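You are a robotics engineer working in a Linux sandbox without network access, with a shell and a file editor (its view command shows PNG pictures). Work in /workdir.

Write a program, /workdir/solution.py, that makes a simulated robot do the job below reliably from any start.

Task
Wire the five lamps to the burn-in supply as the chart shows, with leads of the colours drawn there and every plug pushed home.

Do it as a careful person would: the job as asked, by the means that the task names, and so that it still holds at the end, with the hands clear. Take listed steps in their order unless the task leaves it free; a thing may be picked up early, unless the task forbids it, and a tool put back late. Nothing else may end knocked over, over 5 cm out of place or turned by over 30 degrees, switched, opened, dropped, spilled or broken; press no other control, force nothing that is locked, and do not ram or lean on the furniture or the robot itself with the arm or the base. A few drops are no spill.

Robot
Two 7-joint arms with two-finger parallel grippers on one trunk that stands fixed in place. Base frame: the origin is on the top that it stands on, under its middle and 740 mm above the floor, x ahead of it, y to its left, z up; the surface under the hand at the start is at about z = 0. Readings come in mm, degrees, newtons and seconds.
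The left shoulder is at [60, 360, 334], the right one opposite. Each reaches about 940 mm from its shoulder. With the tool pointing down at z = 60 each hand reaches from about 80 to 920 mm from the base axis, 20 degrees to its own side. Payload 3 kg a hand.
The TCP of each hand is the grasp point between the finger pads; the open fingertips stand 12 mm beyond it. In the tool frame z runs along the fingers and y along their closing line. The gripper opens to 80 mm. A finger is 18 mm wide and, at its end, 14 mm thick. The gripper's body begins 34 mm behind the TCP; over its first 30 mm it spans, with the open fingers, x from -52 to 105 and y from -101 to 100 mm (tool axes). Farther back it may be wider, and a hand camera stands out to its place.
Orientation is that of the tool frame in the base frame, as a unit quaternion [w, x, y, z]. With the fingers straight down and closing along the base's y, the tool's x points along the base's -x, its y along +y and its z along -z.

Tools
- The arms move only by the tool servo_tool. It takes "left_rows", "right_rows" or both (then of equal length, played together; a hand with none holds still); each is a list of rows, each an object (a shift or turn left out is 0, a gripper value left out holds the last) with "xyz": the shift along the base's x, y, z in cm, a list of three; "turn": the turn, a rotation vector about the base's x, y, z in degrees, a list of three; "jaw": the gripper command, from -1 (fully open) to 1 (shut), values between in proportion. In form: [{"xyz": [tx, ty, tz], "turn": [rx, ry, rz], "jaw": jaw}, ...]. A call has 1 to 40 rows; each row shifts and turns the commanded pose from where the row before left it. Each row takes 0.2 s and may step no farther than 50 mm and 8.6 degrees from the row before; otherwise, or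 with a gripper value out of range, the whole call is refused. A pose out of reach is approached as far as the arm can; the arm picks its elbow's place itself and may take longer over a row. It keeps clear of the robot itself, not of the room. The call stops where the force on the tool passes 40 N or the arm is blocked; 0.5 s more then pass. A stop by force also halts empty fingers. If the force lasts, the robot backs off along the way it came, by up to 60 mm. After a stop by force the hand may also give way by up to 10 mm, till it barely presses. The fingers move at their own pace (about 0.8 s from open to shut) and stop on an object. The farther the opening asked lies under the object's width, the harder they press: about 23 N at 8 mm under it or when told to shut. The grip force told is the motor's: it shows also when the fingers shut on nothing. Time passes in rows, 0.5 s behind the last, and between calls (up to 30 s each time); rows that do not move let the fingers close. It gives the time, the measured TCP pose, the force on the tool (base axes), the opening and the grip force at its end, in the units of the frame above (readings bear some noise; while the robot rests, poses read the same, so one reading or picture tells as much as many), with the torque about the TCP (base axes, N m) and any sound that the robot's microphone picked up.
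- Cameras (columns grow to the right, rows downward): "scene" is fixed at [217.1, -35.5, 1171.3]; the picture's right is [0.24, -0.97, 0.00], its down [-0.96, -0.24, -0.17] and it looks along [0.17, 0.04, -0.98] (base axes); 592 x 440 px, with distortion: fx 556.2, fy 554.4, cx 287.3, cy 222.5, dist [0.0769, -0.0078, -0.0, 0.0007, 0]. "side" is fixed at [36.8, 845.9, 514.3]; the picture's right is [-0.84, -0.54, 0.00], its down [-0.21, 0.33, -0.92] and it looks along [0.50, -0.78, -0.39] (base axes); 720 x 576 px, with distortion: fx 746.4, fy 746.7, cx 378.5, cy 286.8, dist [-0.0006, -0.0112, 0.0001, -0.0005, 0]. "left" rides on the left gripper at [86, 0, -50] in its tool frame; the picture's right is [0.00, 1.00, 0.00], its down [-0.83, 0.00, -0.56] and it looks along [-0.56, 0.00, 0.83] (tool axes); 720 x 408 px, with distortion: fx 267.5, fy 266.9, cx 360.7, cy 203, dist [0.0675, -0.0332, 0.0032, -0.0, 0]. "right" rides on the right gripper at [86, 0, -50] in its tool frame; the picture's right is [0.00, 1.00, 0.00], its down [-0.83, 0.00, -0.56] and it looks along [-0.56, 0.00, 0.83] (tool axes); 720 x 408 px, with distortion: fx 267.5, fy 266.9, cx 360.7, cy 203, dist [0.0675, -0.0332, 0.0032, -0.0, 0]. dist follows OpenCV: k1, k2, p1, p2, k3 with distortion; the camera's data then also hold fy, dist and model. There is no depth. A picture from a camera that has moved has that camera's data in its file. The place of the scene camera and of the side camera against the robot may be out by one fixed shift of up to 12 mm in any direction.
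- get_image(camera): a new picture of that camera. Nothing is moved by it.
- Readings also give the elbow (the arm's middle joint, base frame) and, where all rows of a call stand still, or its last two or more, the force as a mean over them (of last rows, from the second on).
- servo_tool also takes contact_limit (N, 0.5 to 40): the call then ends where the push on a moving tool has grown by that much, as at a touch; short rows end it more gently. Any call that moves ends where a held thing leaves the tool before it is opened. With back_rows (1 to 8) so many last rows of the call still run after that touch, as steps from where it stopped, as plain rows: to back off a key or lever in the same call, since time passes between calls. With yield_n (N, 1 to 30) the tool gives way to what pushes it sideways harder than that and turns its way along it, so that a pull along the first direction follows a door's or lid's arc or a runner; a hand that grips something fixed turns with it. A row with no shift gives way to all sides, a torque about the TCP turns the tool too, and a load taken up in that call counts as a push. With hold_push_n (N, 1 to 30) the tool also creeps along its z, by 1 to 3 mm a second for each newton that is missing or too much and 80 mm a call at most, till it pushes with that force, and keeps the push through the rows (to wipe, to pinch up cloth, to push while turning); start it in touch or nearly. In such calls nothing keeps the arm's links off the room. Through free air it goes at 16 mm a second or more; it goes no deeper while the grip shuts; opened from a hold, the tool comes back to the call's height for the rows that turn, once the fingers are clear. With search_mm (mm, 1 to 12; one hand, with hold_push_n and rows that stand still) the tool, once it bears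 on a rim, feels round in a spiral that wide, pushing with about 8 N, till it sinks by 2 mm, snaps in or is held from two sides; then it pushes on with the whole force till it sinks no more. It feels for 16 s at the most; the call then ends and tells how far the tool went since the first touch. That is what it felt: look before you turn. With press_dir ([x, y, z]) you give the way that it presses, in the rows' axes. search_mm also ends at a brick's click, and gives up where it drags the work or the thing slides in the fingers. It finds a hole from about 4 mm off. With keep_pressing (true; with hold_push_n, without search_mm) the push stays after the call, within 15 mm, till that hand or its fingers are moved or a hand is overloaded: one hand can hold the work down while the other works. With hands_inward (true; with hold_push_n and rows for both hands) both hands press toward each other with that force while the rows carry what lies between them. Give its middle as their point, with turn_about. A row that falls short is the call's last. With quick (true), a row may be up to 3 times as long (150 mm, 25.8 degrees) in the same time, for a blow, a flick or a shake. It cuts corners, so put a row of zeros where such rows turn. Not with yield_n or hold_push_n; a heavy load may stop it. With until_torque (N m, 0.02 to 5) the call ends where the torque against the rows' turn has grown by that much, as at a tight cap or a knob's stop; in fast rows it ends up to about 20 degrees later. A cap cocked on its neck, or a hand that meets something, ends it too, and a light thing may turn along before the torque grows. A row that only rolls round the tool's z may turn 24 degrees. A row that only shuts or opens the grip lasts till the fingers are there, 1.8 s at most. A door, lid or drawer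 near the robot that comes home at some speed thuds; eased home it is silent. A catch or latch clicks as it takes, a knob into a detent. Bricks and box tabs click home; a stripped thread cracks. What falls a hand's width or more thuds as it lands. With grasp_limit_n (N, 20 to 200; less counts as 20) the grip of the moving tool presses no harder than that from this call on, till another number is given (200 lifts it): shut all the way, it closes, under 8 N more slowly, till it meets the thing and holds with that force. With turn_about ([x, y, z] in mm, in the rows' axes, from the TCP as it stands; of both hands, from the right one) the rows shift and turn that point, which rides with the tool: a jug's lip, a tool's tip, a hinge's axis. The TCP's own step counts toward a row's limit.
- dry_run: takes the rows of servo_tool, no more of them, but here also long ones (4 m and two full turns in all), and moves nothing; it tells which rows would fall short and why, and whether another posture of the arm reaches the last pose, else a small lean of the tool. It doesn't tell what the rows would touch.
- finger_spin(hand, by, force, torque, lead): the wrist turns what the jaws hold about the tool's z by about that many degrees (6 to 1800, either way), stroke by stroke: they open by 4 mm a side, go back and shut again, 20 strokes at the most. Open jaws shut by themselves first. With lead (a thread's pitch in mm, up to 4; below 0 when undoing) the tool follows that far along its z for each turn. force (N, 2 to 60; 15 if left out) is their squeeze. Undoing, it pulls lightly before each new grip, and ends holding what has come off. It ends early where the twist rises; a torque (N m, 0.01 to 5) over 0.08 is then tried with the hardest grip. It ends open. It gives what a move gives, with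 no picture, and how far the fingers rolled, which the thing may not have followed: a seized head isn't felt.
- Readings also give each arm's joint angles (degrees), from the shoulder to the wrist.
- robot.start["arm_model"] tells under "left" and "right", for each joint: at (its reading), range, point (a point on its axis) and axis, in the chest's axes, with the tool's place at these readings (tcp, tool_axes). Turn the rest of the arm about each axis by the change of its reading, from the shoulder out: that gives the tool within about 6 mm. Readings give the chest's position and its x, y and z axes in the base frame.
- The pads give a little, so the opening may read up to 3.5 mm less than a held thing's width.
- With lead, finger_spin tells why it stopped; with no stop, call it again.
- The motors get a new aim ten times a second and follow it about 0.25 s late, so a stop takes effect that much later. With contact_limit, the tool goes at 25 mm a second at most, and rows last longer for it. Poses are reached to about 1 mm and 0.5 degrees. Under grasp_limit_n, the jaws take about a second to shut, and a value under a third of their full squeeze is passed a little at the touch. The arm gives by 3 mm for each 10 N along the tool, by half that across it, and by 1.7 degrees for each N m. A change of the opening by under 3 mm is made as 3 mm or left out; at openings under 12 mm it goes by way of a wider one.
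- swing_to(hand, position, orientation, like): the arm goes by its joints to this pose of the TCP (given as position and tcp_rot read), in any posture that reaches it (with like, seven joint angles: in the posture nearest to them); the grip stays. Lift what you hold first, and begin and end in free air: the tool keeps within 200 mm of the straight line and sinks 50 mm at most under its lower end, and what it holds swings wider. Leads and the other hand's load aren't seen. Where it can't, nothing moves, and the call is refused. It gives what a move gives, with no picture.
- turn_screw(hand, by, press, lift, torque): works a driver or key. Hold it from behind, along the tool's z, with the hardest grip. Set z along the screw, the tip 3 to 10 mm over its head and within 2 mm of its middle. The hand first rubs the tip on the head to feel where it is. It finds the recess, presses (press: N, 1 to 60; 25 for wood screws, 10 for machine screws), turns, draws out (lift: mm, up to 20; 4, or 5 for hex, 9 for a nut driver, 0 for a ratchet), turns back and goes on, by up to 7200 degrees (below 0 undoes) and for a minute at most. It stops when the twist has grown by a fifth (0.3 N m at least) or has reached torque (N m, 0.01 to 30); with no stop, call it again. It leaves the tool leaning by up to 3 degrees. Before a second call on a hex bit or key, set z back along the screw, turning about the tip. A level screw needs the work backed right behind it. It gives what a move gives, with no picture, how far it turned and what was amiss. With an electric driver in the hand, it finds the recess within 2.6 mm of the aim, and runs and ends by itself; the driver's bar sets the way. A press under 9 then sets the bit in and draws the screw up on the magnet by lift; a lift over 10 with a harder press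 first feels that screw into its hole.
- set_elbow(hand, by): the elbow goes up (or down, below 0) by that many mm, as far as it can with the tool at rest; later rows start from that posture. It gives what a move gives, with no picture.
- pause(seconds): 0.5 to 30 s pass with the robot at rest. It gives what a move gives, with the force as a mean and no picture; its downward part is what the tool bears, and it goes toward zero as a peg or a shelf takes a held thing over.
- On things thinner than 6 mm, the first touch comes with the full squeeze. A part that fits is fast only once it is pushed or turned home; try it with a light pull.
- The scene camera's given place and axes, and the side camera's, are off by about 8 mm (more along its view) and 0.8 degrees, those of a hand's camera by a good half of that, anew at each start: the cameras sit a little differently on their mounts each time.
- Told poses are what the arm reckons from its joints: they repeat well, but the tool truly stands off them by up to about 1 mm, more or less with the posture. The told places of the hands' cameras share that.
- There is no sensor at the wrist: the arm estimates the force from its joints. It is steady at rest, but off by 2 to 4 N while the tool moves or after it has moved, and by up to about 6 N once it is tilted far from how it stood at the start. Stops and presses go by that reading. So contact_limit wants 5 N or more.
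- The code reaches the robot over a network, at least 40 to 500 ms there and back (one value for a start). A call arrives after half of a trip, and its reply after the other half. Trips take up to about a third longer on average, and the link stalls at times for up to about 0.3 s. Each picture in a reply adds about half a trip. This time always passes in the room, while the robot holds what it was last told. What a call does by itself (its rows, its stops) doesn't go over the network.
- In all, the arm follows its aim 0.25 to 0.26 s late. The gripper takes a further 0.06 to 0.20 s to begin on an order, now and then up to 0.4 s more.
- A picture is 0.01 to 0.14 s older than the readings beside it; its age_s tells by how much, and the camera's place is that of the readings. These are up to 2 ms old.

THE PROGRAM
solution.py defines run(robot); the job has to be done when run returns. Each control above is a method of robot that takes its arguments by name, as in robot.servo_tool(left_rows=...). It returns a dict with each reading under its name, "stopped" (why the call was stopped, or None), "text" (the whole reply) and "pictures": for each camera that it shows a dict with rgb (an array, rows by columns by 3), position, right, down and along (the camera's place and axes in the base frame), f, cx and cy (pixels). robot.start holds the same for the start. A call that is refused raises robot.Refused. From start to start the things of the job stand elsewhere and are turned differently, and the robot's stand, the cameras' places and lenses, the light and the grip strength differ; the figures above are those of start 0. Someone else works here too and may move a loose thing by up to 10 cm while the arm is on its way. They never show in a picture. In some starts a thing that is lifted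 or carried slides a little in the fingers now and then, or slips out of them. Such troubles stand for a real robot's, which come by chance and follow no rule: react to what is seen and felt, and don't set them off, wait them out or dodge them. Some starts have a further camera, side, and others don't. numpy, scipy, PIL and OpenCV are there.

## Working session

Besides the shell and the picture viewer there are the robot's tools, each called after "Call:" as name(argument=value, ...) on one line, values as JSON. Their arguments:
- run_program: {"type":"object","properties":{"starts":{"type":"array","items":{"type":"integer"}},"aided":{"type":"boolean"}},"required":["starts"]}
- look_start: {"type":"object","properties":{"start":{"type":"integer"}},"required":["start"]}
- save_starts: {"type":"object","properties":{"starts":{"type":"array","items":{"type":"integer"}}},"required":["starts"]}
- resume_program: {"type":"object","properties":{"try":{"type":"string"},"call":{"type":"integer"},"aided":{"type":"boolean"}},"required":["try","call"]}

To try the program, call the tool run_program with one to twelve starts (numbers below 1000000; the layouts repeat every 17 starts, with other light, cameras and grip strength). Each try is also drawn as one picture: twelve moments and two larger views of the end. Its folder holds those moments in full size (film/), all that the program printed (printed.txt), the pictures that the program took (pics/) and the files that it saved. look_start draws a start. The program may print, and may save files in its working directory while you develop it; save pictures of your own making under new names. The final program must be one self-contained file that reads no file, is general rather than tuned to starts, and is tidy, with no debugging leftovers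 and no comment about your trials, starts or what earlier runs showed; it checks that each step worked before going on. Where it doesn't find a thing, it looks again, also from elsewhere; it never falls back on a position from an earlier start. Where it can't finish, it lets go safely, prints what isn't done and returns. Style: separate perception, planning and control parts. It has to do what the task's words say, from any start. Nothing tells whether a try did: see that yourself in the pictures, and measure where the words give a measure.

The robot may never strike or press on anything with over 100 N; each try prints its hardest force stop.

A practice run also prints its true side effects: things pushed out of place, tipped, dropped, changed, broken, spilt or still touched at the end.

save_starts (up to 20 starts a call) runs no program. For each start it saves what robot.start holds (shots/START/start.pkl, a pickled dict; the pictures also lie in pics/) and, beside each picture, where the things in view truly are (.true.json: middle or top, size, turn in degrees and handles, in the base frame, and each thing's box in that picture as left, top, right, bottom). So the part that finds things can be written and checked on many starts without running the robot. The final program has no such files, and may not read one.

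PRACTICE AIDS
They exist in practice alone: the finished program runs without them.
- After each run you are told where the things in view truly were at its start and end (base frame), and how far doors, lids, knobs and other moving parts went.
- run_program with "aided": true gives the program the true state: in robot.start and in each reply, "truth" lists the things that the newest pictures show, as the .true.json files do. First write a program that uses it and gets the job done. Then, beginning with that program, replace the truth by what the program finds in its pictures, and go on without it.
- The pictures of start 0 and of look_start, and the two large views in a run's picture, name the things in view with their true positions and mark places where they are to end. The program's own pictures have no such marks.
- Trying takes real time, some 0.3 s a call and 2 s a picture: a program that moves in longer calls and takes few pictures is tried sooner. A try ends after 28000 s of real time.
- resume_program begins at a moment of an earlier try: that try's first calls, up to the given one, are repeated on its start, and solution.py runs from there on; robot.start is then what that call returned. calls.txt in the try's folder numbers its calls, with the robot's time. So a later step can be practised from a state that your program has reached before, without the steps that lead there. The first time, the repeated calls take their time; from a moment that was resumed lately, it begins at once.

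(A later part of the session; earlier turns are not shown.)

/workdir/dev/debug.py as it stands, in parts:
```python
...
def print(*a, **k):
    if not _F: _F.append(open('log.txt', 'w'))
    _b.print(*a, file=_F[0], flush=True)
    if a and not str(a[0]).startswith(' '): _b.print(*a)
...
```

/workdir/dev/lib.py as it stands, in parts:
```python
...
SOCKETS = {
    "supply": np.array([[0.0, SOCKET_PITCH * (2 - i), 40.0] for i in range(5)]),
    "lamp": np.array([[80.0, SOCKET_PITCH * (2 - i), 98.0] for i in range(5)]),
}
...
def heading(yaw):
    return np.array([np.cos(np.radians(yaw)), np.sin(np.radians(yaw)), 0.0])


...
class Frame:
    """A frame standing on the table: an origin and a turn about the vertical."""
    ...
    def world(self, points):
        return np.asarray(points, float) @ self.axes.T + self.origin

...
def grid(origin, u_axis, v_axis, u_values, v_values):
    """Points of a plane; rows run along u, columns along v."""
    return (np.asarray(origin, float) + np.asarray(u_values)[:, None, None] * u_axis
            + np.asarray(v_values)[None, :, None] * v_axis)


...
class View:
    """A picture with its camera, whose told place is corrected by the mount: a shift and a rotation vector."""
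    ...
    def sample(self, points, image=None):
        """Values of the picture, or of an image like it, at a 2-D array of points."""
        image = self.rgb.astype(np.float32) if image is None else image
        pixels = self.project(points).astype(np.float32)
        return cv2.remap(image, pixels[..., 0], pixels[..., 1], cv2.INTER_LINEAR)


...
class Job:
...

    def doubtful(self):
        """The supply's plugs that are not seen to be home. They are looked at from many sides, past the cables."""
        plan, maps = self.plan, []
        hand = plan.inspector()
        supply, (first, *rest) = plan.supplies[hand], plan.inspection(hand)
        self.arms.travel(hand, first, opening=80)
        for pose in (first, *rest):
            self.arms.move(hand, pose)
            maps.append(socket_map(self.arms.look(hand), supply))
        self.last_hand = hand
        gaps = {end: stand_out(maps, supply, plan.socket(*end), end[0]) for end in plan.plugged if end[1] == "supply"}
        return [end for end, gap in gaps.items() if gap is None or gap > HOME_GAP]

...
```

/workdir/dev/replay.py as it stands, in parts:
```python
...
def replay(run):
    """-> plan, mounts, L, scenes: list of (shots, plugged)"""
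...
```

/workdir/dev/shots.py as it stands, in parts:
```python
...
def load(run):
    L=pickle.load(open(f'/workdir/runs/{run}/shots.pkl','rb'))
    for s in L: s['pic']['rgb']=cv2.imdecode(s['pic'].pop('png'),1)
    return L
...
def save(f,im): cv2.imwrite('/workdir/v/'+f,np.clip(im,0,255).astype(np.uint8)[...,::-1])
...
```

```bash
cd /workdir; cat src/20_plan.py
```

```text
# ----------------------------------------------------------------------------------------------------------------------
# Planning
# ----------------------------------------------------------------------------------------------------------------------


class Hold(namedtuple("Hold", "colour hand pose opening cost place yaw plug ahead", defaults=(0.0,))):
    """A hand's hold on what lies at a place, along a yaw: a plug, or a cable with the nearer plug so far ahead."""


class Task(namedtuple("Task", "cost hold way connects spot", defaults=(False, None))):
    """A hold and a way to carry it: to the table, or to a socket, laying the lead's other plug on a spot."""


VARIANTS = sorted((abs(aside) / 20 + abs(skew) / 15, aside, skew)
                  for aside in (0, 8, -8, 16, -16, 25, -25) for skew in (0, 12, -12, 24, -24))
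HAND_POINTS = np.vstack([
    lattice(np.linspace(-30, 30, 5), np.linspace(-101, 101, 17), (-34,)),
    lattice((-30, 30), np.linspace(-101, 101, 7), (-70, -135)),
    lattice((-52,), np.linspace(-40, 40, 9), (-36, -70, -110)),
    lattice((55, 80, 105), (-18, 18), (-34, -70)),
    [70 * heading(yaw) - z * UP for yaw in range(0, 360, 45) for z in (170, 250)]])


def hand_clearance(poses, solids, opening=GRASP_OPENING):
    """For each pose, how far the hand stays from the solids."""
    half = opening / 2
    shape = np.vstack([HAND_POINTS, lattice((-9, 9), (-half - 14, -half, half, half + 14), (11, -8)),
                       lattice((-11, 11), (-half - 26, half + 26), (-22,))])
    points = np.array([shape @ pose.axes.T + pose.xyz for pose in poses]).reshape(-1, len(shape), 3)
    return np.min([solid.clearance(points).min(axis=1) for solid in solids], axis=0)


def from_shoulder(hand, pose):
    """Range, bearing and height of the wrist from the shoulder."""
    offset = pose.xyz - WRIST * pose.axes[:, 2] - SHOULDER * [1, SIDE[hand], 1]
    return np.hypot(*offset[:2]), bearing(offset), offset[2]


def wound(hand, pose):
    """The same pose, with its yaw counted the way round that this wrist can turn."""
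    azimuth = from_shoulder(hand, pose)[1]
    return pose._replace(yaw=azimuth + SIDE[hand] * (wrap(SIDE[hand] * (pose.yaw - azimuth) + 45) - 45))


def reach_margin(hand, pose):
    """Roughly by how many mm a pose, and the way down to it, lie within the arm's range."""
    distance, azimuth, height = from_shoulder(hand, pose)
    twist = SIDE[hand] * (wound(hand, pose).yaw - azimuth)
    folded = np.hypot(max(distance - 88, 0), max(height, 0)) - 192
    stretched = 700 - np.hypot(distance - 88, max(abs(height), 150))
    across = np.interp(distance, [450, 650], [85, 72]) + SIDE[hand] * azimuth
    return min(folded, distance - 200, stretched, 2 * (twist + 200), 2 * (105 - twist), 8 * across,
               4 * (95 - abs(azimuth)))


def aloof(hand, pose, berth):
    """The pose, pushed away from the other arm's shoulder if it lies nearer to it than the berth."""
    away = (pose.xyz - SHOULDER * [1, -SIDE[hand], 1]) * [1, 1, 0]
    return pose.shifted(away * (berth / np.linalg.norm(away) - 1)) if np.linalg.norm(away) < berth else pose


def arc(hand, start, goal):
    """Poses from start to goal that go round the shoulders and not across them."""
    shoulder = SHOULDER * [1, SIDE[hand], 0]
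    first, last = (np.array([np.hypot(*(pose.xyz - shoulder)[:2]), bearing(pose.xyz - shoulder), pose.xyz[2],
                             pose.yaw, pose.pitch]) for pose in (start, goal))
    count = int(max(np.linalg.norm(goal.xyz - start.xyz) / 110, abs(goal.yaw - start.yaw) / 31)) + 1
    between = [Pose(shoulder + distance * heading(azimuth) + z * UP, yaw, pitch)
               for distance, azimuth, z, yaw, pitch in np.linspace(first, last, count + 1)[1:-1]]
    return [aloof(hand, pose, LOW_BERTH) for pose in between] + [goal]


def ascent(hand, pose, height):
    """Poses that rise from a pose to a height, bearing away from the other arm's shoulder near the top."""
    clear, z = aloof(hand, pose, HIGH_BERTH), pose.xyz[2]
    if clear is pose or height <= OVER_LAMPS:
        return [pose.at_height(height)]
    return [pose.at_height(max(OVER_LAMPS, z)), clear.at_height(max(OVER_LAMPS + 60, z)), clear.at_height(height)]


def hoist(hand, pose, height):
    """Poses that lift a whole lead to a height, and on till others that hang on it fall off."""
    rise = ascent(hand, pose, height)
    inward = -heading(from_shoulder(hand, rise[-1])[1])
    tops = [rise[-1].shifted(HOIST * UP + shift * inward) for shift in range(0, 201, 20)]
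    return rise + [top for top in tops if reach_margin(hand, top) > 20][:1]


def retraced(way, place):
    """The poses of a way that come before a place on it, the last one first."""
    gaps = [np.linalg.norm(line(start.xyz, goal.xyz) - place, axis=1).min() for start, goal in zip(way, way[1:])]
    return way[int(np.argmin(gaps or [0]))::-1]


def crowding(pose, opening, marks, beyond=16.0):
    """How many marks lie where the fingers would close, or so far beyond their inner faces."""
    local = Frame(*pose.xyz[:2], pose.yaw).local(marks)
    return int(((np.abs(local[:, 0]) < 13) & (np.abs(local[:, 1]) < opening / 2 + beyond)).sum())


def grasp_pose(xyz, yaw):
    """The pose in which the fingers stand round a plug that lies at a place."""
    return Pose(np.r_[(xyz - GRASP_BEHIND * heading(yaw))[:2], GRASP_HEIGHT], yaw)


def pinch_pose(xyz, yaw, pitch):
    """The pose in which the fingers' lowest edge stands just over the table at a place."""
    tip = np.array([-8.0 * np.sign(pitch), 0.0, 12.0])
    return Pose(np.r_[xyz[:2], 1.0] - Pose(xyz, yaw, pitch).axes @ tip, yaw, pitch)


def outline(plug):
    """Points along both sides of a plug."""
    along = line(plug.xyz - PLUG_BACK * heading(plug.yaw), plug.xyz + 20 * heading(plug.yaw), 3.0)
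    return np.vstack([along + side * heading(plug.yaw + 90) for side in (-5, 5)])


def bend_side(scene, plug):
    """1 where the lead bends round to the plug's left, -1 where to its right."""
    local = Frame(*plug.xyz[:2], plug.yaw).local(scene.cable_of(plug))
    steps = np.diff(local[:, :2], axis=0)
    if len(steps) < 40:
        return np.sign(np.median(Frame(*plug.xyz[:2], plug.yaw).local(scene.marks[plug.colour])[:, 1]))
    return -np.sign(np.sum(wrap(np.diff([bearing(step) for step in steps]))[20:45]))


class Planner:
    """Chooses what to take hold of and where to put it."""

    def __init__(self, supplies, chart, wiring):
        self.supplies, self.wiring = supplies, wiring
        self.supply = supplies["left"]
        self.fixed = supply_solids(self.supply) + [chart_solid(chart)] + ROBOT_SOLIDS
        self.in_socket = {end: Solid(self.supply.world(self.socket(*end) + box((-42, -9, -9), (0, 9, 9))))
                          for end in product(COLOURS, SOCKETS)}
        self.plugged = []       # the ends that are home, as (colour, row), in the order they went in
        self.failures = []      # the holds that went wrong
        self.used_spots = []    # where leads were laid, as (colour, place)
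        self.on_top = None      # the lead that was moved last
        self.stuck = []         # the leads that are being freed

    def socket(self, colour, row):
        return SOCKETS[row][self.wiring[colour][row]]

    def solids(self):
        return self.fixed + [self.in_socket[end] for end in self.plugged]

    def next_row(self, colour):
        return "lamp" if (colour, "supply") in self.plugged else "supply"

    def undone(self):
        return [colour for colour in COLOURS if any((colour, row) not in self.plugged for row in SOCKETS)]

    def blockers(self, colour):
        """The other leads whose supply sockets are still empty and lie under this one's finished loop."""
        first, last = sorted(self.wiring[colour].values())
        return [lead for lead in COLOURS if lead != colour and (lead, "supply") not in self.plugged
                and first <= self.wiring[lead]["supply"] <= last]

    def waits(self, colour):
        """0 if a lead could be wired straight through, 1 if it would wait for others that can, else 2."""
        filled, blockers = {colour}, self.blockers(colour)
        for _ in COLOURS:
            filled |= {lead for lead in COLOURS if filled.issuperset(self.blockers(lead))}
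        return bool(blockers) + (not filled.issuperset(blockers))

    def begun(self):
        """The leads that have one end plugged in."""
        return [colour for colour in self.undone() if self.anchor(colour) is not None]

    def awaited(self):
        """The leads that those which are begun have to wait for, directly or not."""
        leads = set(self.begun())
        for _ in COLOURS:
            leads |= {lead for colour in leads for lead in self.blockers(colour)}
        return [colour for colour in COLOURS if colour in leads and colour not in self.begun()]

    def wanted(self, any_lead=False):
        """The leads to choose from now.

        A lamp's cable would hang in the way of the supply sockets under it, so these are filled first.
        Apart from that, a lead that is begun is finished before others are.
        """
        ready = [colour for colour in self.begun() if self.next_row(colour) == "supply" or not self.blockers(colour)]
        free = [colour for colour in self.undone() if colour not in self.begun()]
        stuck = [colour for colour in self.undone() if colour in self.stuck]
        return stuck or ready or (free if any_lead else self.awaited() or free)

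    def delay(self, scene, colour):
        """The cost of doing this lead before the others. Leads that lie waiting get tangled, so few should."""
        if colour in self.begun():
            return -6.0 * (colour == self.on_top)
        x, y, _ = self.supply.local(scene.marks[colour]).T
        in_the_way = np.sum((x > -170) & (x < 0) & (np.abs(y) < 215)) > 60
        crossed = scene.touches(colour, [lead for lead in self.undone() if lead != colour], 6.0)
        aside = bool(self.begun()) and colour not in self.awaited()
        waiting = self.waits(colour) * (1.5 + 3 * bool(self.begun()) + 1.5 * crossed)
        return waiting + 5 * aside - 6 * in_the_way - 4 * (colour == self.on_top)

    def to_unplug(self, scene):
        """The end to pull out where no lead can be taken, or None: the last one laid over them, then their own."""
        def reluctance(end):
            hold = self.seated_hold(*end)
            return self.bad_luck(hold.hand, hold.place), hold.colour not in self.stuck

        leads = self.wanted()
        ends = [(colour, row) for colour, row in reversed(self.plugged)
                if (row == "lamp" or (colour, "lamp") not in self.plugged)
                and (colour in leads or scene.touches(colour, leads, 25.0))]
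        return min(ends, key=reluctance, default=None)

    def anchor(self, colour):
        """Where the cable leaves the lead's plugged end, or None."""
        for row in SOCKETS:
            if (colour, row) in self.plugged:
                return self.supply.world(self.socket(colour, row) - [PLUG_FRONT + PLUG_END, 0, 0])
        return None

    def seat(self, hand, colour, back=0.0, up=0.0, row=None):
        """The hand's pose with a plug of the lead home, the next one if no row is given; or so far back and up."""
        offset = [-PLUG_FRONT - GRASP_BEHIND - back, 0, GRASP_HEIGHT - PLUG_RADIUS + up]
        supply = self.supplies[hand]
        return Pose(supply.world(self.socket(colour, row or self.next_row(colour)) + offset), supply.yaw)

    def seated_hold(self, colour, row):
        """A hold on a plug that is in its socket."""
        hand = max(HANDS, key=lambda hand: reach_margin(hand, self.seat(hand, colour, STAND_OFF, row=row)))
        pose = self.seat(hand, colour, back=4.0, row=row)
        return Hold(colour, hand, pose, GRASP_OPENING, 0.0, pose.xyz, pose.yaw, Plug(colour, pose.xyz, pose.yaw, 1.0))

    def hands_for(self, colour):
        """The hands that reach the lead's next socket."""
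        return [hand for hand in HANDS if reach_margin(hand, self.seat(hand, colour, STAND_OFF)) > 0]

    def lookouts(self, hand, front, wide):
        """Poses from which a hand surveys its side of the table, each with the corners of the patch that it maps."""
        (x, y, _), side = self.supply.origin, SIDE[hand]
        stops = [(pose_at(x - 60, y, 380, 0, 25), (60, x + 60), 0, 420)] if front else []
        stops.append((pose_at(x + 50, y + 350 * side, 380, -90 * side, 20), (100, 730), 390, 240))
        if wide:
            stops.append((pose_at(x + 260, y + 250 * side, 380, 0, 25), (x, 780), 250, 300))
            stops.append((pose_at(x + 50, y + 560 * side, 380, -90 * side, 25), (60, 730), 570, 160))
        return [(pose, (near, y + out * side - half), (far, y + out * side + half))
                for pose, (near, far), out, half in stops]

    def inspection(self, hand):
        """Poses from which a hand sees the supply's plugs from above and close by."""
        supply = self.supplies[hand]
        return [Pose(supply.world([46 + 18 * (-1) ** count, SIDE[hand] * y, INSPECTION_HEIGHT]), supply.yaw, 10)
                for count, y in enumerate(range(-150, 151, 50))]

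    def inspector(self):
        """The hand that reaches these poses better."""
        return max(HANDS, key=lambda hand: min(reach_margin(hand, pose) for pose in self.inspection(hand)))

    def bad_luck(self, hand, place):
        """How often a hold near this place has failed."""
        return sum((1.0 if hand == hold.hand else 0.5) for hold in self.failures
                   if np.linalg.norm((hold.place - place)[:2]) < 15)

    def elusive(self, colour):
        """Whether most of the last holds that failed were on this lead."""
        return sum(hold.colour == colour for hold in self.failures[-3:]) >= 2

    def times_laid(self, colour, spot):
        """How often this lead has been laid near a spot before."""
        return sum(lead == colour and np.linalg.norm(spot - old) < 100 for lead, old in self.used_spots)

    def ease(self, poses, hands, opening=GRASP_OPENING):
        """For each pose, by roughly how many mm the best of the hands can take it."""
        reach = [max(reach_margin(hand, pose) for hand in hands) for pose in poses]
        return np.minimum(reach, hand_clearance(poses, self.solids(), opening) - CLEARANCE)

    def hold_at(self, scene, colour, hand, square, place, plug=None, exact=False):
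        """The best hold on what lies at a place, or None.

        Where the square pose has no room, wide-open fingers come down askew or off to a side, and turn it or draw it
        along as they shut. A cable that they would catch together with a plug makes that hold a poor one.
        """
        solids, best = self.solids(), None
        if reach_margin(hand, square) < -30 or hand_clearance([square], solids)[0] < -35:
            return None
        bodies = np.vstack([NOWHERE] + [outline(neighbour) for neighbour in scene.plugs if neighbour is not plug])
        own = scene.marks[colour]
        marks = np.vstack([scene.others(colour), own[np.abs(Frame(*place[:2], square.yaw).local(own)[:, 1]) > 12]])
        for cost, aside, skew in VARIANTS:
            if best and best.cost < cost or exact and cost > 1.25:
                break
            yaw = square.yaw + skew
            pose = wound(hand, square._replace(yaw=yaw).shifted(aside * heading(yaw + 90)))
            opening = min(GRASP_OPENING + 2 * abs(aside) + abs(skew) / 3, 79)
            reach = reach_margin(hand, pose)
            if reach < 0 or crowding(pose, opening, bodies):
                continue
            room = hand_clearance([pose], solids, opening)[0] - CLEARANCE
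            if room > 0:
                clutter = crowding(pose, opening, marks)
                catches = crowding(pose, opening, marks, 6.0) > 15
                cost += min(clutter / 5, 3) + 2 * catches if plug else clutter / 3
                cost += max(0, 1 - reach / 50) + max(0, 0.5 - room / 20)
                if not best or cost < best.cost:
                    best = Hold(colour, hand, pose, opening, cost, place, square.yaw, plug)
        return best and best._replace(cost=best.cost + 3 * self.bad_luck(hand, place))

    def grasp(self, scene, plug, hand, exact):
        """The best hold on a plug, or None. One that is to push the plug home has to be exact."""
        hold = self.hold_at(scene, plug.colour, hand, grasp_pose(plug.xyz, plug.yaw), plug.xyz, plug, exact)
        return hold and hold._replace(cost=hold.cost + 4 * (1 - plug.score))

    def pinch(self, scene, colour, hand, near, yaw, pitch):
        """The best hold on a lead's cable where it passes nearest to a place, or None."""
        piece = scene.piece(colour, near)
        if not piece:
            return None
        middle, along, blur = piece
        hold = self.hold_at(scene, colour, hand, pinch_pose(middle, yaw + wrap(2 * (along - yaw)) / 2, pitch), middle)
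        return hold and hold._replace(cost=hold.cost + 1 + abs(pitch) / 25 + 4 * max(0, blur - 0.15))

    def grasps(self, scene, colour):
        """Holds on a lead's loose plugs that the same hand can then push home, the best first."""
        free, holds = self.anchor(colour) is None, []
        for plug in scene.plugs_of(colour)[:2 if free else 1]:
            against_bend = free and bend_side(scene, plug) * self.socket(colour, "supply")[1] < 0
            options = [self.grasp(scene, plug, hand, True) for hand in self.hands_for(colour)]
            holds += [hold._replace(cost=hold.cost + 0.5 * against_bend) for hold in options if hold]
        return sorted(holds, key=lambda hold: hold.cost)

    def free_lane(self, lane):
        """Whether a lead can lie along these points: on the open table and clear of what stands on it."""
        points = lane * [1, 1, 0] + PLUG_RADIUS * UP
        on_table = np.abs(self.supply.local(points)[:, 1]).max() < TABLE_HALF_WIDTH - 60
        return (on_table and WORK_AREA.clearance(points).max() < 0
                and min(solid.clearance(points).min() for solid in self.fixed) > 20)

    def hanging_pose(self, spot):
        """The hand's pose that hangs a lead's free plug over a spot."""
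        return Pose(np.r_[spot[:2] + HANG_BEHIND * heading(self.supply.yaw)[:2], HANG_HEIGHT], self.supply.yaw)

    def parking(self, scene, hold):
        """Costs and spots for the free plug of a lead whose other one goes to the supply, the best first.

        The cable is laid nearly taut, as a slack one curls up and draws the plug back.
        """
        socket = self.socket(hold.colour, "supply") * [0, 1, 0] + PLUG_RADIUS * UP
        tail, front = self.supply.world(socket + [[-38, 0, 0], [-120, 0, 0]])
        marks, side = cKDTree(scene.others(hold.colour)), bend_side(scene, hold.plug)
        plugs = scene.other_plugs(hold.colour)
        loose = scene.tree(colour for colour in self.undone() if colour != hold.colour)
        loops = scene.tree(colour for colour in COLOURS if colour not in self.undone())
        blockers = [self.socket(lead, "supply")[1] - socket[1] for lead in self.blockers(hold.colour)]
        ranked = []
        for angle, length in product(np.arange(60.0, 301.0, 5.0), (340.0, 290.0, 240.0)):
            spot = tail + length * heading(self.supply.yaw + angle)
            lane, way = line(spot, front), heading(bearing(spot - front))
            if reach_margin(hold.hand, self.hanging_pose(spot)) < 0 or not self.free_lane(lane):
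                continue
            landings = [grasp_pose(spot - short * way - 12 * self.supply.axes[:, 0], bearing(way))
                        for short in (15, 45, 80)]
            ease = np.minimum(self.ease(landings, HANDS), 40)
            room = np.minimum(marks.query([pose.xyz for pose in landings])[0], 60)
            natural, used = side * np.sin(np.radians(angle)) > 0, self.times_laid(hold.colour, spot)
            covers, tangles = loose.query(lane)[0].min() < 15, np.sum(loops.query(lane)[0] < 30)
            passes = sum(offset * np.sin(np.radians(angle)) > 0 for offset in blockers)
            worth = (2 * ease.mean() + room.mean() + min(plugs.query(lane)[0].min(), 50) + 10 * natural + 0.5 * length
                     - 60 * used - (180 if blockers else 15) * covers - 6 * tangles - 30 * passes
                     - 35 * np.sum(room[:2] < 25))
            ranked.append((max(0, 340 - worth) / 60 - worth / 1000, spot))
        return sorted(ranked, key=lambda pair: pair[0])

    def round_supply(self, hand, start, goal):
        """Poses from start to goal that lead a hanging lead past the supply's front and not over it."""
        ends, poses = self.supply.local([start.xyz, goal.xyz]), []
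        for y in np.array([-1.0, 1.0]) * np.sign(ends[1, 1] - ends[0, 1]) * SUPPLY_BERTH[1]:
            part = (y - ends[0, 1]) / (ends[1, 1] - ends[0, 1] or np.inf)
            x, _, z = ends[0] + part * (ends[1] - ends[0])
            if 0 < part < 1 and x > SUPPLY_BERTH[0]:
                corner = self.supply.world([SUPPLY_BERTH[0], y, min(z, HANG_HEIGHT)])
                poses.append(Pose(corner, start.yaw + part * (goal.yaw - start.yaw), start.pitch))
        stops = [start, *(pose for pose in poses if reach_margin(hand, pose) > 0), goal]
        return [pose for leg in zip(stops, stops[1:]) for pose in arc(hand, *leg)]

    def carry_way(self, hold, spot):
        """Poses that bring a held plug over its socket, laying the other one on the spot, if any, on the way."""
        hand, over = hold.hand, self.seat(hold.hand, hold.colour, STAND_OFF, 60)
        if spot is None:
            top = hold.pose.at_height(130)
            return [top, *self.round_supply(hand, top, over)]
        rise, hanging = hoist(hand, hold.pose, HANG_HEIGHT), self.hanging_pose(spot)
        down = hanging.at_height(HANG_HEIGHT - 80)
        return [*rise, *self.round_supply(hand, rise[-1], hanging), down, *arc(hand, down, over)]

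    def connections(self, scene, colour, worst):
        """Tasks that take a plug of this lead to its socket, the best first."""
        tasks = []
        for hold in (hold for hold in self.grasps(scene, colour) if hold.cost < worst):
            spots = (self.parking(scene, hold)[:4] or [(4.0, None)]) if self.anchor(colour) is None else [(0.0, None)]
            for cost, spot in spots:
                way, seat = self.carry_way(hold, spot), self.seat(hold.hand, colour, STAND_OFF)
                if hand_clearance(way, self.fixed).min() > 0:
                    tasks.append(Task(hold.cost + cost, hold, [*way, seat], True, spot))
        return sorted(tasks, key=lambda task: task.cost)

    def handles(self, scene, colour):
        """Holds by which a lead can be laid elsewhere: on a loose plug, or on the cable near one."""
        free = self.anchor(colour) is None
        holds = [self.grasp(scene, plug, hand, False)
                 for plug in scene.plugs_of(colour)[:2 if free else 1] for hand in HANDS]
        for piece in filter(None, (scene.piece(colour, place) for place in thinned(scene.marks[colour], 16.0))):
            middle, yaw, _ = piece
            length, yaw = min((scene.length_to_plug(colour, middle, way), way) for way in (yaw, yaw + 180))
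            doubt = length > CABLE_LENGTH * 0.6
            if length < 45 or length > 160 and not free:
                continue
            for hand, sign, pitch in product(HANDS, (1, -1), PINCH_PITCHES):
                hold = self.pinch(scene, colour, hand, middle, yaw + 90 - 90 * sign, pitch)
                if hold:
                    holds.append(hold._replace(ahead=sign * (60.0 if doubt else length),
                                               cost=hold.cost + (3 if doubt else length / 100)))
        return sorted(filter(None, holds), key=lambda hold: hold.cost)

    def landings(self, scene, colour):
        """Poses in which a loose plug of this lead would lie well to be grasped, each with its worth."""
        anchor = self.anchor(colour)
        if anchor is None:
            poses = [pose_at(x, y, PLUG_RADIUS, yaw) for x in range(200, 551, 50)
                     for y in range(-600, 601, 50) for yaw in range(-180, 180, 30)]
            roots = [pose.xyz - 300 * heading(pose.yaw) for pose in poses]
        else:
            tail = anchor * [1, 1, 0] + PLUG_RADIUS * UP
            front = self.supply.world([-120, self.supply.local(tail)[1], PLUG_RADIUS])
            spots = [tail + length * heading(self.supply.yaw + angle)
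                     for angle in range(60, 301, 10) for length in (320, 280, 240)]
            poses, roots = [Pose(spot, bearing(spot - front)) for spot in spots], [front] * len(spots)
        ease = self.ease([grasp_pose(pose.xyz, pose.yaw) for pose in poses], self.hands_for(colour))
        marks, plugs, found = cKDTree(scene.others(colour)), scene.other_plugs(colour), []
        for pose, root, margin in zip(poses, roots, ease):
            lane = line(pose.xyz, root)
            if margin > 0 and scene.seen(pose.xyz[None])[0] and self.free_lane(lane):
                gaps = marks.query(lane)[0]
                found.append((2 * min(margin, 40) + 1.5 * min(gaps[0], 50) + min(plugs.query(lane)[0].min(), 40)
                              - 2 * (gaps < 15).sum() - 50 * (gaps[0] < 25) - 40 * self.times_laid(colour, pose.xyz)
                              + 0.3 * min(0, 480 - np.abs(lane[:, 1]).max()), pose))
        return found

    def laying_way(self, hold, start, landing):
        """Poses that lift a hold and lay the lead out so that its nearer plug comes down at the landing; or none."""
        hand, slack, way = hold.hand, abs(hold.ahead), heading(landing.yaw)
        place = landing.xyz - max(slack - CABLE_RECOIL, 0) * way
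        yaw = landing.yaw + 180 * (hold.ahead < 0)
        goal = wound(hand, pose_at(*place[:2], hold.pose.xyz[2] + 1, yaw, hold.pose.pitch))
        dangling = goal.shifted(0.9 * max(slack - 60, 0) * way + max(slack, 40) * UP)
        anchor = self.anchor(hold.colour)
        if anchor is None:
            height = max(HANG_HEIGHT - slack, dangling.xyz[2])
            over = dangling.shifted(-0.8 * (height - dangling.xyz[2]) * way).at_height(height)
        else:
            over = dangling.at_height(max(dangling.xyz[2], TOW_HEIGHT))
        if min(reach_margin(hand, pose) for pose in (over, dangling, goal)) < 10:
            return []
        rise = (hoist if anchor is None else ascent)(hand, start, over.xyz[2])
        poses = [*rise, *self.round_supply(hand, rise[-1], over), *arc(hand, over, dangling), goal]
        if anchor is not None:
            tether = max(CABLE_LENGTH - slack - 20, np.linalg.norm(start.xyz - anchor) + 15)
            if max(np.linalg.norm(pose.xyz - anchor) for pose in poses) > tether:
                return []
        return poses if hand_clearance(poses[1:], self.solids()).min() > 0 else []

    def layings(self, hold, start, landings):
        """Landings with the ways to them, the best first."""
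        def worth(entry):
            value, pose = entry
            twist = wound(hold.hand, pose._replace(yaw=pose.yaw + 180 * (hold.ahead < 0))).yaw - start.yaw
            return value - 0.05 * np.linalg.norm(pose.xyz - start.xyz) - 0.15 * abs(twist)

        for entry in sorted(landings, key=worth, reverse=True):
            way = self.laying_way(hold, start, entry[1])
            if way:
                yield worth(entry), entry[1], way

    def moves(self, scene, colour, worst):
        """Tasks that lay this lead out afresh, the best first."""
        holds = [hold for hold in self.handles(scene, colour) if hold.cost < worst + 1]
        landings = self.landings(scene, colour) if holds else []
        for first in range(0, min(len(holds), 48), 12):
            options = [(25 * hold.cost - worth, Task(hold.cost + MOVING_COST, hold, way))
                       for hold in holds[first:first + 12]
                       for worth, _, way in islice(self.layings(hold, hold.pose, landings), 2)]
            yield from (task for _, task in sorted(options, key=lambda option: option[0]))

    def tasks(self, scene, leads, worst):
        """What can be done with these leads now, the most promising first."""
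        def ranked(colour):
            delay = self.delay(scene, colour)
            for task in chain(self.connections(scene, colour, worst), self.moves(scene, colour, worst)):
                yield task._replace(cost=task.cost + delay)

        return merge(*map(ranked, leads), key=lambda task: task.cost)
```

```bash
cd /workdir; cat src/30_arms.py src/14_scene.py; ls runs | tail -20; ls runs/048_start179
```

```text
# ----------------------------------------------------------------------------------------------------------------------
# Control
# ----------------------------------------------------------------------------------------------------------------------


class Arms:
    """Moves the hands, keeps their commanded poses and takes their pictures."""

    def __init__(self, robot):
        self.robot = robot
        self.state = robot.start
        self.mounts = {hand: np.zeros(6) for hand in HANDS}
        self.aim, self.aim_axes = {}, {}
        self.heard = Counter()
        for hand in HANDS:
            self.adopt(hand)

    def position(self, hand):
        return np.array(self.state[hand + "_position"], float)

    def axes(self, hand):
        w, x, y, z = self.state[hand + "_tcp_rot"]
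        return Rotation.from_quat([x, y, z, w]).as_matrix()

    def opening(self, hand):
        return self.state[hand + "_gripper_width"]

    def force(self, hand):
        return np.linalg.norm(self.state[hand + "_contact_force"])

    def adopt(self, hand):
        """Take the measured pose as the commanded one."""
        axes = self.axes(hand)
        yaw, pitch, _ = Rotation.from_matrix(axes @ FINGERS_DOWN).as_euler("ZYX", degrees=True)
        self.aim[hand] = wound(hand, Pose(self.position(hand), yaw, pitch))
        self.aim_axes[hand] = axes

    def note(self, reply):
        """Keep a reply's readings, and count the plugs that were heard to snap in or pop out."""
        self.state = reply
        for report in reply["text"].splitlines():
            if report.startswith("heard"):
                self.heard.update(re.findall("snap|pop", report))

    def steps(self, hand, poses, stride, spin):
        """Rows through the poses, each with the pose at which it ends."""
        start, axes, steps = self.aim[hand], self.aim_axes[hand], []
        for goal in poses:
            shift = np.asarray(goal.xyz, float) - start.xyz
            yaw, pitch = goal.yaw - start.yaw, goal.pitch - start.pitch
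            count = int(np.ceil(max(np.linalg.norm(shift) / stride, np.hypot(yaw, pitch) / spin, 1e-6)))
            for part in np.arange(1, count + 1) / count:
                pose = Pose(start.xyz + part * shift, start.yaw + part * yaw, start.pitch + part * pitch)
                rotation = Rotation.from_matrix(pose.axes @ axes.T).as_rotvec(degrees=True)
                rows = int(np.linalg.norm(rotation) / (spin + 0.5)) + 1
                row = {"xyz": (shift / count / rows / 10).tolist(), "turn": (rotation / rows).tolist()}
                steps += [(row, pose)] * rows
                axes = pose.axes
            start = goal
        return steps

    def reaches(self, hand, rows):
        """Whether the arm could go through the rows. Ways too long to be tried out pass."""
        try:
            return "fall short" not in self.robot.dry_run(**{hand + "_rows": rows})["text"]
        except self.robot.Refused:
            return True

    def can(self, hand, *poses):
        """Whether the arm could go through the poses from where it is."""
        return self.reaches(hand, [row for row, _ in self.steps(hand, poses, 150.0, 32.0)[:40]])

    def move(self, hand, *poses, opening=None, stride=40.0, spin=8.0, rest=1, **options):
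        """Go through the poses. Tells whether the hand got there without being stopped."""
        steps = self.steps(hand, poses, stride, spin)
        steps += [({"xyz": [0, 0, 0]}, poses[-1] if poses else self.aim[hand])] * rest
        jaw = {} if opening is None else {"jaw": 1 - opening / 40.0}
        for first in range(0, len(steps), 40):
            batch = steps[first:first + 40]
            self.note(self.robot.servo_tool(**{hand + "_rows": [{**row, **jaw} for row, _ in batch]}, **options))
            goal, text = batch[-1][1], self.state["text"]
            if self.state["stopped"] or "out of reach" in text or "is now the measured" in text:
                self.adopt(hand)
                return False
            self.aim[hand], self.aim_axes[hand] = goal, goal.axes
        if np.linalg.norm(self.position(hand) - self.aim[hand].xyz) > 3 and self.force(hand) < 5:
            self.adopt(hand)
        return True

    def shut(self, hand):
        """Shut the fingers, in small steps at a plug's width so that they don't strike one that cannot give way."""
        widths = [width for width in (21.0, 17.5, 14.0) if width < self.opening(hand) - 3] + [0.0] * 4
        self.note(self.robot.servo_tool(**{hand + "_rows": [{"jaw": 1 - width / 40.0} for width in widths]}))
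        if self.state["stopped"]:
            self.adopt(hand)

    def press(self, hand, direction, force, *poses, **options):
        """Push with a force along a direction, while going through the poses."""
        self.move(hand, *poses, hold_push_n=force, press_dir=direction.tolist(), **options)
        self.adopt(hand)

    def shed(self, hand):
        """Raise the open hand upright and roll it to both sides, so that a cable lying over a finger slides off."""
        self.move(hand, *ascent(hand, self.aim[hand]._replace(pitch=0.0), TRAVEL_HEIGHT + 20), opening=80)
        rolls = [8.0] * 6 + [0.0] * 4 + [-8.0] * 12 + [0.0] * 4 + [8.0] * 6
        rows = [{"turn": (roll * heading(self.aim[hand].yaw)).tolist()} for roll in rolls]
        if self.reaches(hand, rows):
            self.note(self.robot.servo_tool(**{hand + "_rows": rows}))
            self.adopt(hand)

    def way_to(self, hand, goal):
        """Poses that lead up, over everything on the table and down to a goal."""
        start, goal = self.aim[hand], wound(hand, goal)
        up, down = (ascent(hand, pose, max(pose.xyz[2], TRAVEL_HEIGHT)) for pose in (start, goal))
        return [*up, *arc(hand, up[-1], down[-1]), *down[-2::-1], goal]

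    def travel(self, hand, goal, opening=None):
        """Take an empty hand to a pose; from a fresh posture if it falls short."""
        self.park(other(hand))
        if self.move(hand, *self.way_to(hand, goal), opening=opening):
            return True
        self.park(hand)
        return self.move(hand, *self.way_to(hand, goal), opening=opening)

    def park(self, hand):
        """Swing an arm out to its own side, elbow up."""
        side = SIDE[hand]
        place = Pose(np.array([170.0, 770.0 * side, 560.0]), 30.0 * side)
        if np.linalg.norm(self.aim[hand].xyz - place.xyz) < 10:
            return
        if self.aim[hand].xyz[2] < TRAVEL_HEIGHT + 10:
            self.move(hand, *ascent(hand, self.aim[hand], TRAVEL_HEIGHT + 20))
        x, y, z, w = Rotation.from_matrix(place.axes).as_quat()
        try:
            self.note(self.robot.swing_to(hand=hand, position=place.xyz.tolist(), orientation=[w, x, y, z],
                                          like=[-75, -25, 0, 110, 0, 95, -45]))
            self.adopt(hand)
        except self.robot.Refused:
            self.move(hand, *self.way_to(hand, place))

    def raise_elbow(self, hand):
        with suppress(self.robot.Refused):
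            self.note(self.robot.set_elbow(hand=hand, by=300))

    def look(self, hand):
        picture = self.robot.get_image(camera=hand)["pictures"][hand]
        return View(picture, self.mounts[hand])


class Scene:
    """The loose plugs and the cables that some maps show together."""

    def __init__(self, maps, supply):
        self.maps, self.plugs = maps, []
        for plug in sorted((plug for table in maps for colour in COLOURS for plug in table.plugs(colour)),
                           key=lambda plug: -plug.score):
            if all(other.colour != plug.colour or np.linalg.norm(other.xyz - plug.xyz) > 12 for other in self.plugs):
                self.plugs.append(plug)
        self.marks = {colour: thinned(np.vstack([table.marks(colour) for table in maps])) for colour in COLOURS}
        coloured = cKDTree(np.vstack([self.marks[colour] for colour in COLOURS[:-1]]))
        x, y, _ = supply.local(self.marks["black"]).T
        power_cord = (x > 165) & (y > -450) & (y < 150)
        off_table = (x > TABLE_BEHIND_SUPPLY) | (np.abs(y) > TABLE_HALF_WIDTH)
        shadow = coloured.query(self.marks["black"])[0] <= SHADOW_WIDTH
        self.marks["black"] = self.marks["black"][~(power_cord | off_table | shadow)]

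    def plugs_of(self, colour):
        return [plug for plug in self.plugs if plug.colour == colour][:2]

    def others(self, colour):
        """The marks of all leads but this one."""
        return np.vstack([self.marks[other] for other in COLOURS if other != colour])

    def other_plugs(self, colour):
        """The places of the other leads' plugs, ready for asking how far off they lie."""
        return cKDTree(np.vstack([NOWHERE] + [plug.xyz for plug in self.plugs if plug.colour != colour]))

    def tree(self, colours):
        """The marks of some leads, ready for asking how far off they lie."""
        return cKDTree(np.vstack([NOWHERE] + [self.marks[colour] for colour in colours]))

    def touches(self, colour, others, gap):
        """Whether a lead comes within a gap of some others."""
        return bool(np.sum(self.tree(others).query(self.marks[colour])[0] < gap) > 3)

    def seen(self, points):
        """Which of the points show in some map."""
        return np.max([table.values(table.seen.astype(np.float32), points) for table in self.maps], axis=0) > 0.5

    def strength(self, colour, points):
        return np.max([table.values(table.soft[colour], points) for table in self.maps], axis=0)

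    def trace(self, colour, start, yaw):
        """Points along a cable, TRACE_STEP apart, followed straight on through crossings."""
        bends, ahead = np.arange(-36.0, 37.0, 4.0), np.arange(2.0, 25.0, 2.0)
        weights = np.exp(-ahead / 12) / np.exp(-ahead / 12).sum()
        path = [np.asarray(start, float)]
        while len(path) < CABLE_LENGTH / TRACE_STEP:
            ways = np.array([heading(yaw + bend) for bend in bends])
            support = self.strength(colour, path[-1] + ways[:, None] * ahead[:, None]) @ weights
            best = (support * (1 - (bends / 70) ** 2)).argmax()
            if support[best] < 0.1:
                break
            yaw += bends[best]
            path.append(path[-1] + TRACE_STEP * ways[best])

    def cable_of(self, plug):
        return self.trace(plug.colour, plug.xyz - PLUG_END * heading(plug.yaw), plug.yaw + 180)

    def piece(self, colour, near):
        """The middle and bearing of the cable where it passes a place, and how unlike a line it is there; or None."""
        marks = self.marks[colour]
        gaps = np.linalg.norm((marks - near)[:, :2], axis=1)
        if not len(marks) or gaps.min() > 25:
            return None
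        piece = marks[np.linalg.norm(marks - marks[gaps.argmin()], axis=1) < 12]
        if len(piece) < 8:
            return None
        spread, axes = np.linalg.eigh(np.cov(piece[:, :2].T))
        return piece.mean(axis=0), bearing(axes[:, 1]), spread[0] / spread[1]

    def length_to_plug(self, colour, start, yaw):
        """How far it is along a cable to the middle of a plug; infinite where none shows."""
        path = self.trace(colour, start, yaw)
        thick = np.max([table.values(table.thick[colour], path) for table in self.maps], axis=0) > 0.74
        return thick.argmax() * TRACE_STEP + PLUG_RADIUS if thick.any() else np.inf


045_start158
045_start159
045_start160
045_start162
045_start164
045_start168
046_start168
047_start168
048_start171
048_start174
048_start178
048_start179
048_start180
048_start181
048_start182
048_start183
048_start184
048_start185
048_start198
048_start202
calls.txt
film
film.png
log.txt
pics
printed.txt
shots.pkl
solution.py
```

```bash
cd /workdir; for r in runs/048_*; do echo $r; cat $r/printed.txt | grep -v "^real" | tr '\n' ';' | cut -c1-600; echo; done
```

```text
runs/048_start171
inspect 0;gaps red:0.3 blue:0.0 black:-0.3 orange:-0.2 green:-0.2;done in 11 clock 1317;

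runs/048_start174
inspect 0;gaps red:-0.2 blue:0.1 black:-0.4 orange:0.0 green:-0.2;done in 12 clock 1333;

runs/048_start178
inspect 0;gaps red:-0.2 blue:-0.3 green:-0.1 black:-0.2 orange:0.1;done in 13 clock 1388;

runs/048_start179
MISSED green;inspect 0;gaps black:0.9 orange:0.0 green:0.1 blue:-0.2 red:-0.6;done in 16 clock 1596;

runs/048_start180
MISSED orange;inspect 0;gaps black:-0.1 orange:0.2 green:0.2 red:0.3 blue:0.4;done in 13 clock 1366;

runs/048_start181
MISSED red;MISSED red;inspect 0;gaps blue:0.1 red:0.3 orange:3.4 green:0.1 black:-0.6;inspect 0;gaps blue:-0.0 red:0.2 orange:1.0 green:0.0 black:-0.3;done in 17 clock 1855;

runs/048_start182
inspect 0;gaps red:0.0 blue:0.3 black:-0.5 orange:2.8 green:-0.1;inspect 0;gaps red:0.1 blue:0.3 black:-0.3 orange:None green:0.0;inspect 0;gaps red:-0.1 blue:-0.1 black:-0.5 orange:4.0 green:-0.1;done in 11 clock 1459;Pressed, but not seen to be home in the supply: orange;

runs/048_start183
MISSED green;inspect 0;gaps black:-0.8 orange:0.1 green:0.2 blue:0.2 red:0.1;done in 13 clock 1378;

runs/048_start184
FAILED push red;FAILED lay red;inspect 0;gaps blue:0.3 red:-0.2 green:-0.4 black:-1.0 orange:3.0;inspect 0;gaps blue:0.6 red:0.2 green:-0.2 black:-0.6 orange:1.9;inspect 0;gaps blue:0.5 red:0.1 green:-0.2 black:-0.6 orange:None;done in 12 clock 1788;Pressed, but not seen to be home in the supply: orange;

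runs/048_start185
MISSED orange;MISSED orange;MISSED orange;MISSED orange;inspect 0;gaps black:-0.7 orange:0.2 green:-0.0 blue:-0.2 red:-0.3;done in 20 clock 1896;

runs/048_start198
PUTBACK green None;inspect 0;gaps blue:-0.5 red:-0.4 green:-0.3 orange:3.9 black:-0.2;inspect 0;gaps blue:-0.4 red:-0.6 green:-0.3 orange:4.1 black:-0.1;inspect 0;gaps blue:-0.2 red:-0.2 green:-0.3 orange:None black:-0.3;done in 14 clock 1930;Pressed, but not seen to be home in the supply: orange;

runs/048_start202
UNPLUG ('orange', 'supply');FAILED lay orange;PUTBACK orange stopped in row 23 (right hand): the force on the tool changed by as much as was asked; the commanded pose now lies on the row's line, as far along as the tool got;inspect 1;gaps black:None orange:-0.3;inspect 0;gaps orange:-0.3 black:-0.6 green:-0.0 blue:-0.1 red:2.2;inspect 0;gaps orange:-0.5 black:-0.6 green:-0.4 blue:-0.2 red:3.7;inspect 0;gaps orange:-0.3 black:-1.1 green:-0.1 blue:-0.1 red:None;done in 17 clock 2353;Pressed, but not seen to be home in the supply: red;
```

```bash
cd /workdir; cat dev/shots.py; cat dev/build.sh
```

```text
import pickle,cv2,numpy as np
def load(run):
    L=pickle.load(open(f'/workdir/runs/{run}/shots.pkl','rb'))
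    for s in L: s['pic']['rgb']=cv2.imdecode(s['pic'].pop('png'),1)
    return L
def tile(ims,cols):
    H=max(i.shape[0] for i in ims);W=max(i.shape[1] for i in ims)
    ims=[cv2.copyMakeBorder(i,0,H-i.shape[0],0,W-i.shape[1],0) for i in ims]
    while len(ims)%cols: ims.append(ims[0]*0)
    return np.vstack([np.hstack(ims[i:i+cols]) for i in range(0,len(ims),cols)])
def save(f,im): cv2.imwrite('/workdir/v/'+f,np.clip(im,0,255).astype(np.uint8)[...,::-1])
RUNS=[f'006_start{i}' for i in (1,2,3,4,5,8,9,10,11,14,15,16)]
#!/bin/bash
# build.sh [extra files...]
cd /workdir; cat src/*.py "$@" > solution.py; python3 -c "import ast;ast.parse(open('/workdir/solution.py').read())"; cat src/*.py > dev/lib.py
```

```bash
cd /workdir/dev; cat > t65.py <<'E'
# collect inspection shots of runs -> pickle
from replay import *; import sys,pickle,glob,os
out={}
if os.path.exists('t65.pkl'): out=pickle.load(open('t65.pkl','rb'))
for run in sys.argv[1:]:
    plan,m,L,scene,n=replay(run)
    S=[s for s in L if 'doubtful' in s['by']]
    for k in range(0,len(S),7):
        g=S[k:k+7]; h=g[0]['cam']; f=plan.supplies[h]
        out[(run,k//7)]=dict(pics=[s['pic'] for s in g],mount=m[h],sup=(*f.origin[:2],f.yaw),wiring=plan.wiring)
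    print(run,len(S))
pickle.dump(out,open('t65.pkl','wb'))
E
time python3 t65.py $(ls ../runs | grep ^048_)
cat > t65b.py <<'E'
from replay import *; import pickle
out=pickle.load(open('t65.pkl','rb'))
plan,m,L,scene,n=replay('045_start168')
for r in ('046_start168','047_start168'):
    L=load(r); print(r,len(L),[ (s['cam'],s['by']) for s in L][:16])
L=load('047_start168'); S=[s for s in L if 'doubtful' in s['by']]
for k in range(0,len(S),7):
    g=S[k:k+7]; h=g[0]['cam']; f=plan.supplies[h]
    out[('047_start168',k//7)]=dict(pics=[s['pic'] for s in g],mount=m[h],sup=(*f.origin[:2],f.yaw),wiring=plan.wiring)
pickle.dump(out,open('t65.pkl','wb')); print(out.keys())
E
python3 t65b.py
```

```text
048_start171 7
048_start174 7
048_start178 7
048_start179 7
048_start180 7
048_start181 14
048_start182 21
048_start183 7
048_start184 21
048_start185 7
048_start198 21
048_start202 28
046_start168 9 [('right', '<module>/run/run'), ('right', '<module>/run/run'), ('right', '<module>/run/run'), ('right', '<module>/run/run'), ('right', '<module>/run/run'), ('right', '<module>/run/run'), ('right', '<module>/run/run'), ('right', '<module>/run/run'), ('right', '<module>/run/run')]
047_start168 14 [('right', 'work/inspect/doubtful'), ('right', 'work/inspect/doubtful'), ('right', 'work/inspect/doubtful'), ('right', 'work/inspect/doubtful'), ('right', 'work/inspect/doubtful'), ('right', 'work/inspect/doubtful'), ('right', 'work/inspect/doubtful'), ('right', 'work/inspect/doubtful'), ('right', 'work/inspect/doubtful'), ('right', 'work/inspect/doubtful'), ('right', 'work/inspect/doubtful'), ('right', 'work/inspect/doubtful'), ('right', 'work/inspect/doubtful'), ('right', 'work/inspect/doubtful')]
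dict_keys([('048_start171', 0), ('048_start174', 0), ('048_start178', 0), ('048_start179', 0), ('048_start180', 0), ('048_start181', 0), ('048_start181', 1), ('048_start182', 0), ('048_start182', 1), ('048_start182', 2), ('048_start183', 0), ('048_start184', 0), ('048_start184', 1), ('048_start184', 2), ('048_start185', 0), ('048_start198', 0), ('048_start198', 1), ('048_start198', 2), ('048_start202', 0), ('048_start202', 1), ('048_start202', 2), ('048_start202', 3), ('047_start168', 0), ('047_start168', 1)])
real	0m24.661s
user	0m29.050s
sys	0m1.032s
```

```bash
cd /workdir/dev; cat > t66.py <<'E'
from replay import *; import pickle,sys
out=pickle.load(open('t65.pkl','rb'))
rows=[]
for a in sys.argv[1:]:
    r,k,c=a.split(':'); d=out[(r,int(k))]; sup=Frame(*d['sup']); so=SOCKETS['supply'][d['wiring'][c]['supply']]
    ims=[]
    for p in d['pics']:
        v=View(p,d['mount'])
        G=sup.world(so+grid([0,0,0],heading(0),heading(90),np.arange(10,-50,-.25),np.arange(22,-22,-.25)))
        im=np.clip(v.sample(G),0,255).astype(np.uint8); im[40,::3]=255; im[40+112,::3]=255; ims.append(im)
    rows.append(np.hstack(ims))
save('a.png',np.vstack(rows))
E
python3 t66.py 048_start179:0:black 048_start178:0:black 047_start168:0:black 048_start198:0:orange 048_start202:2:red
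```

```text
(no output)
```

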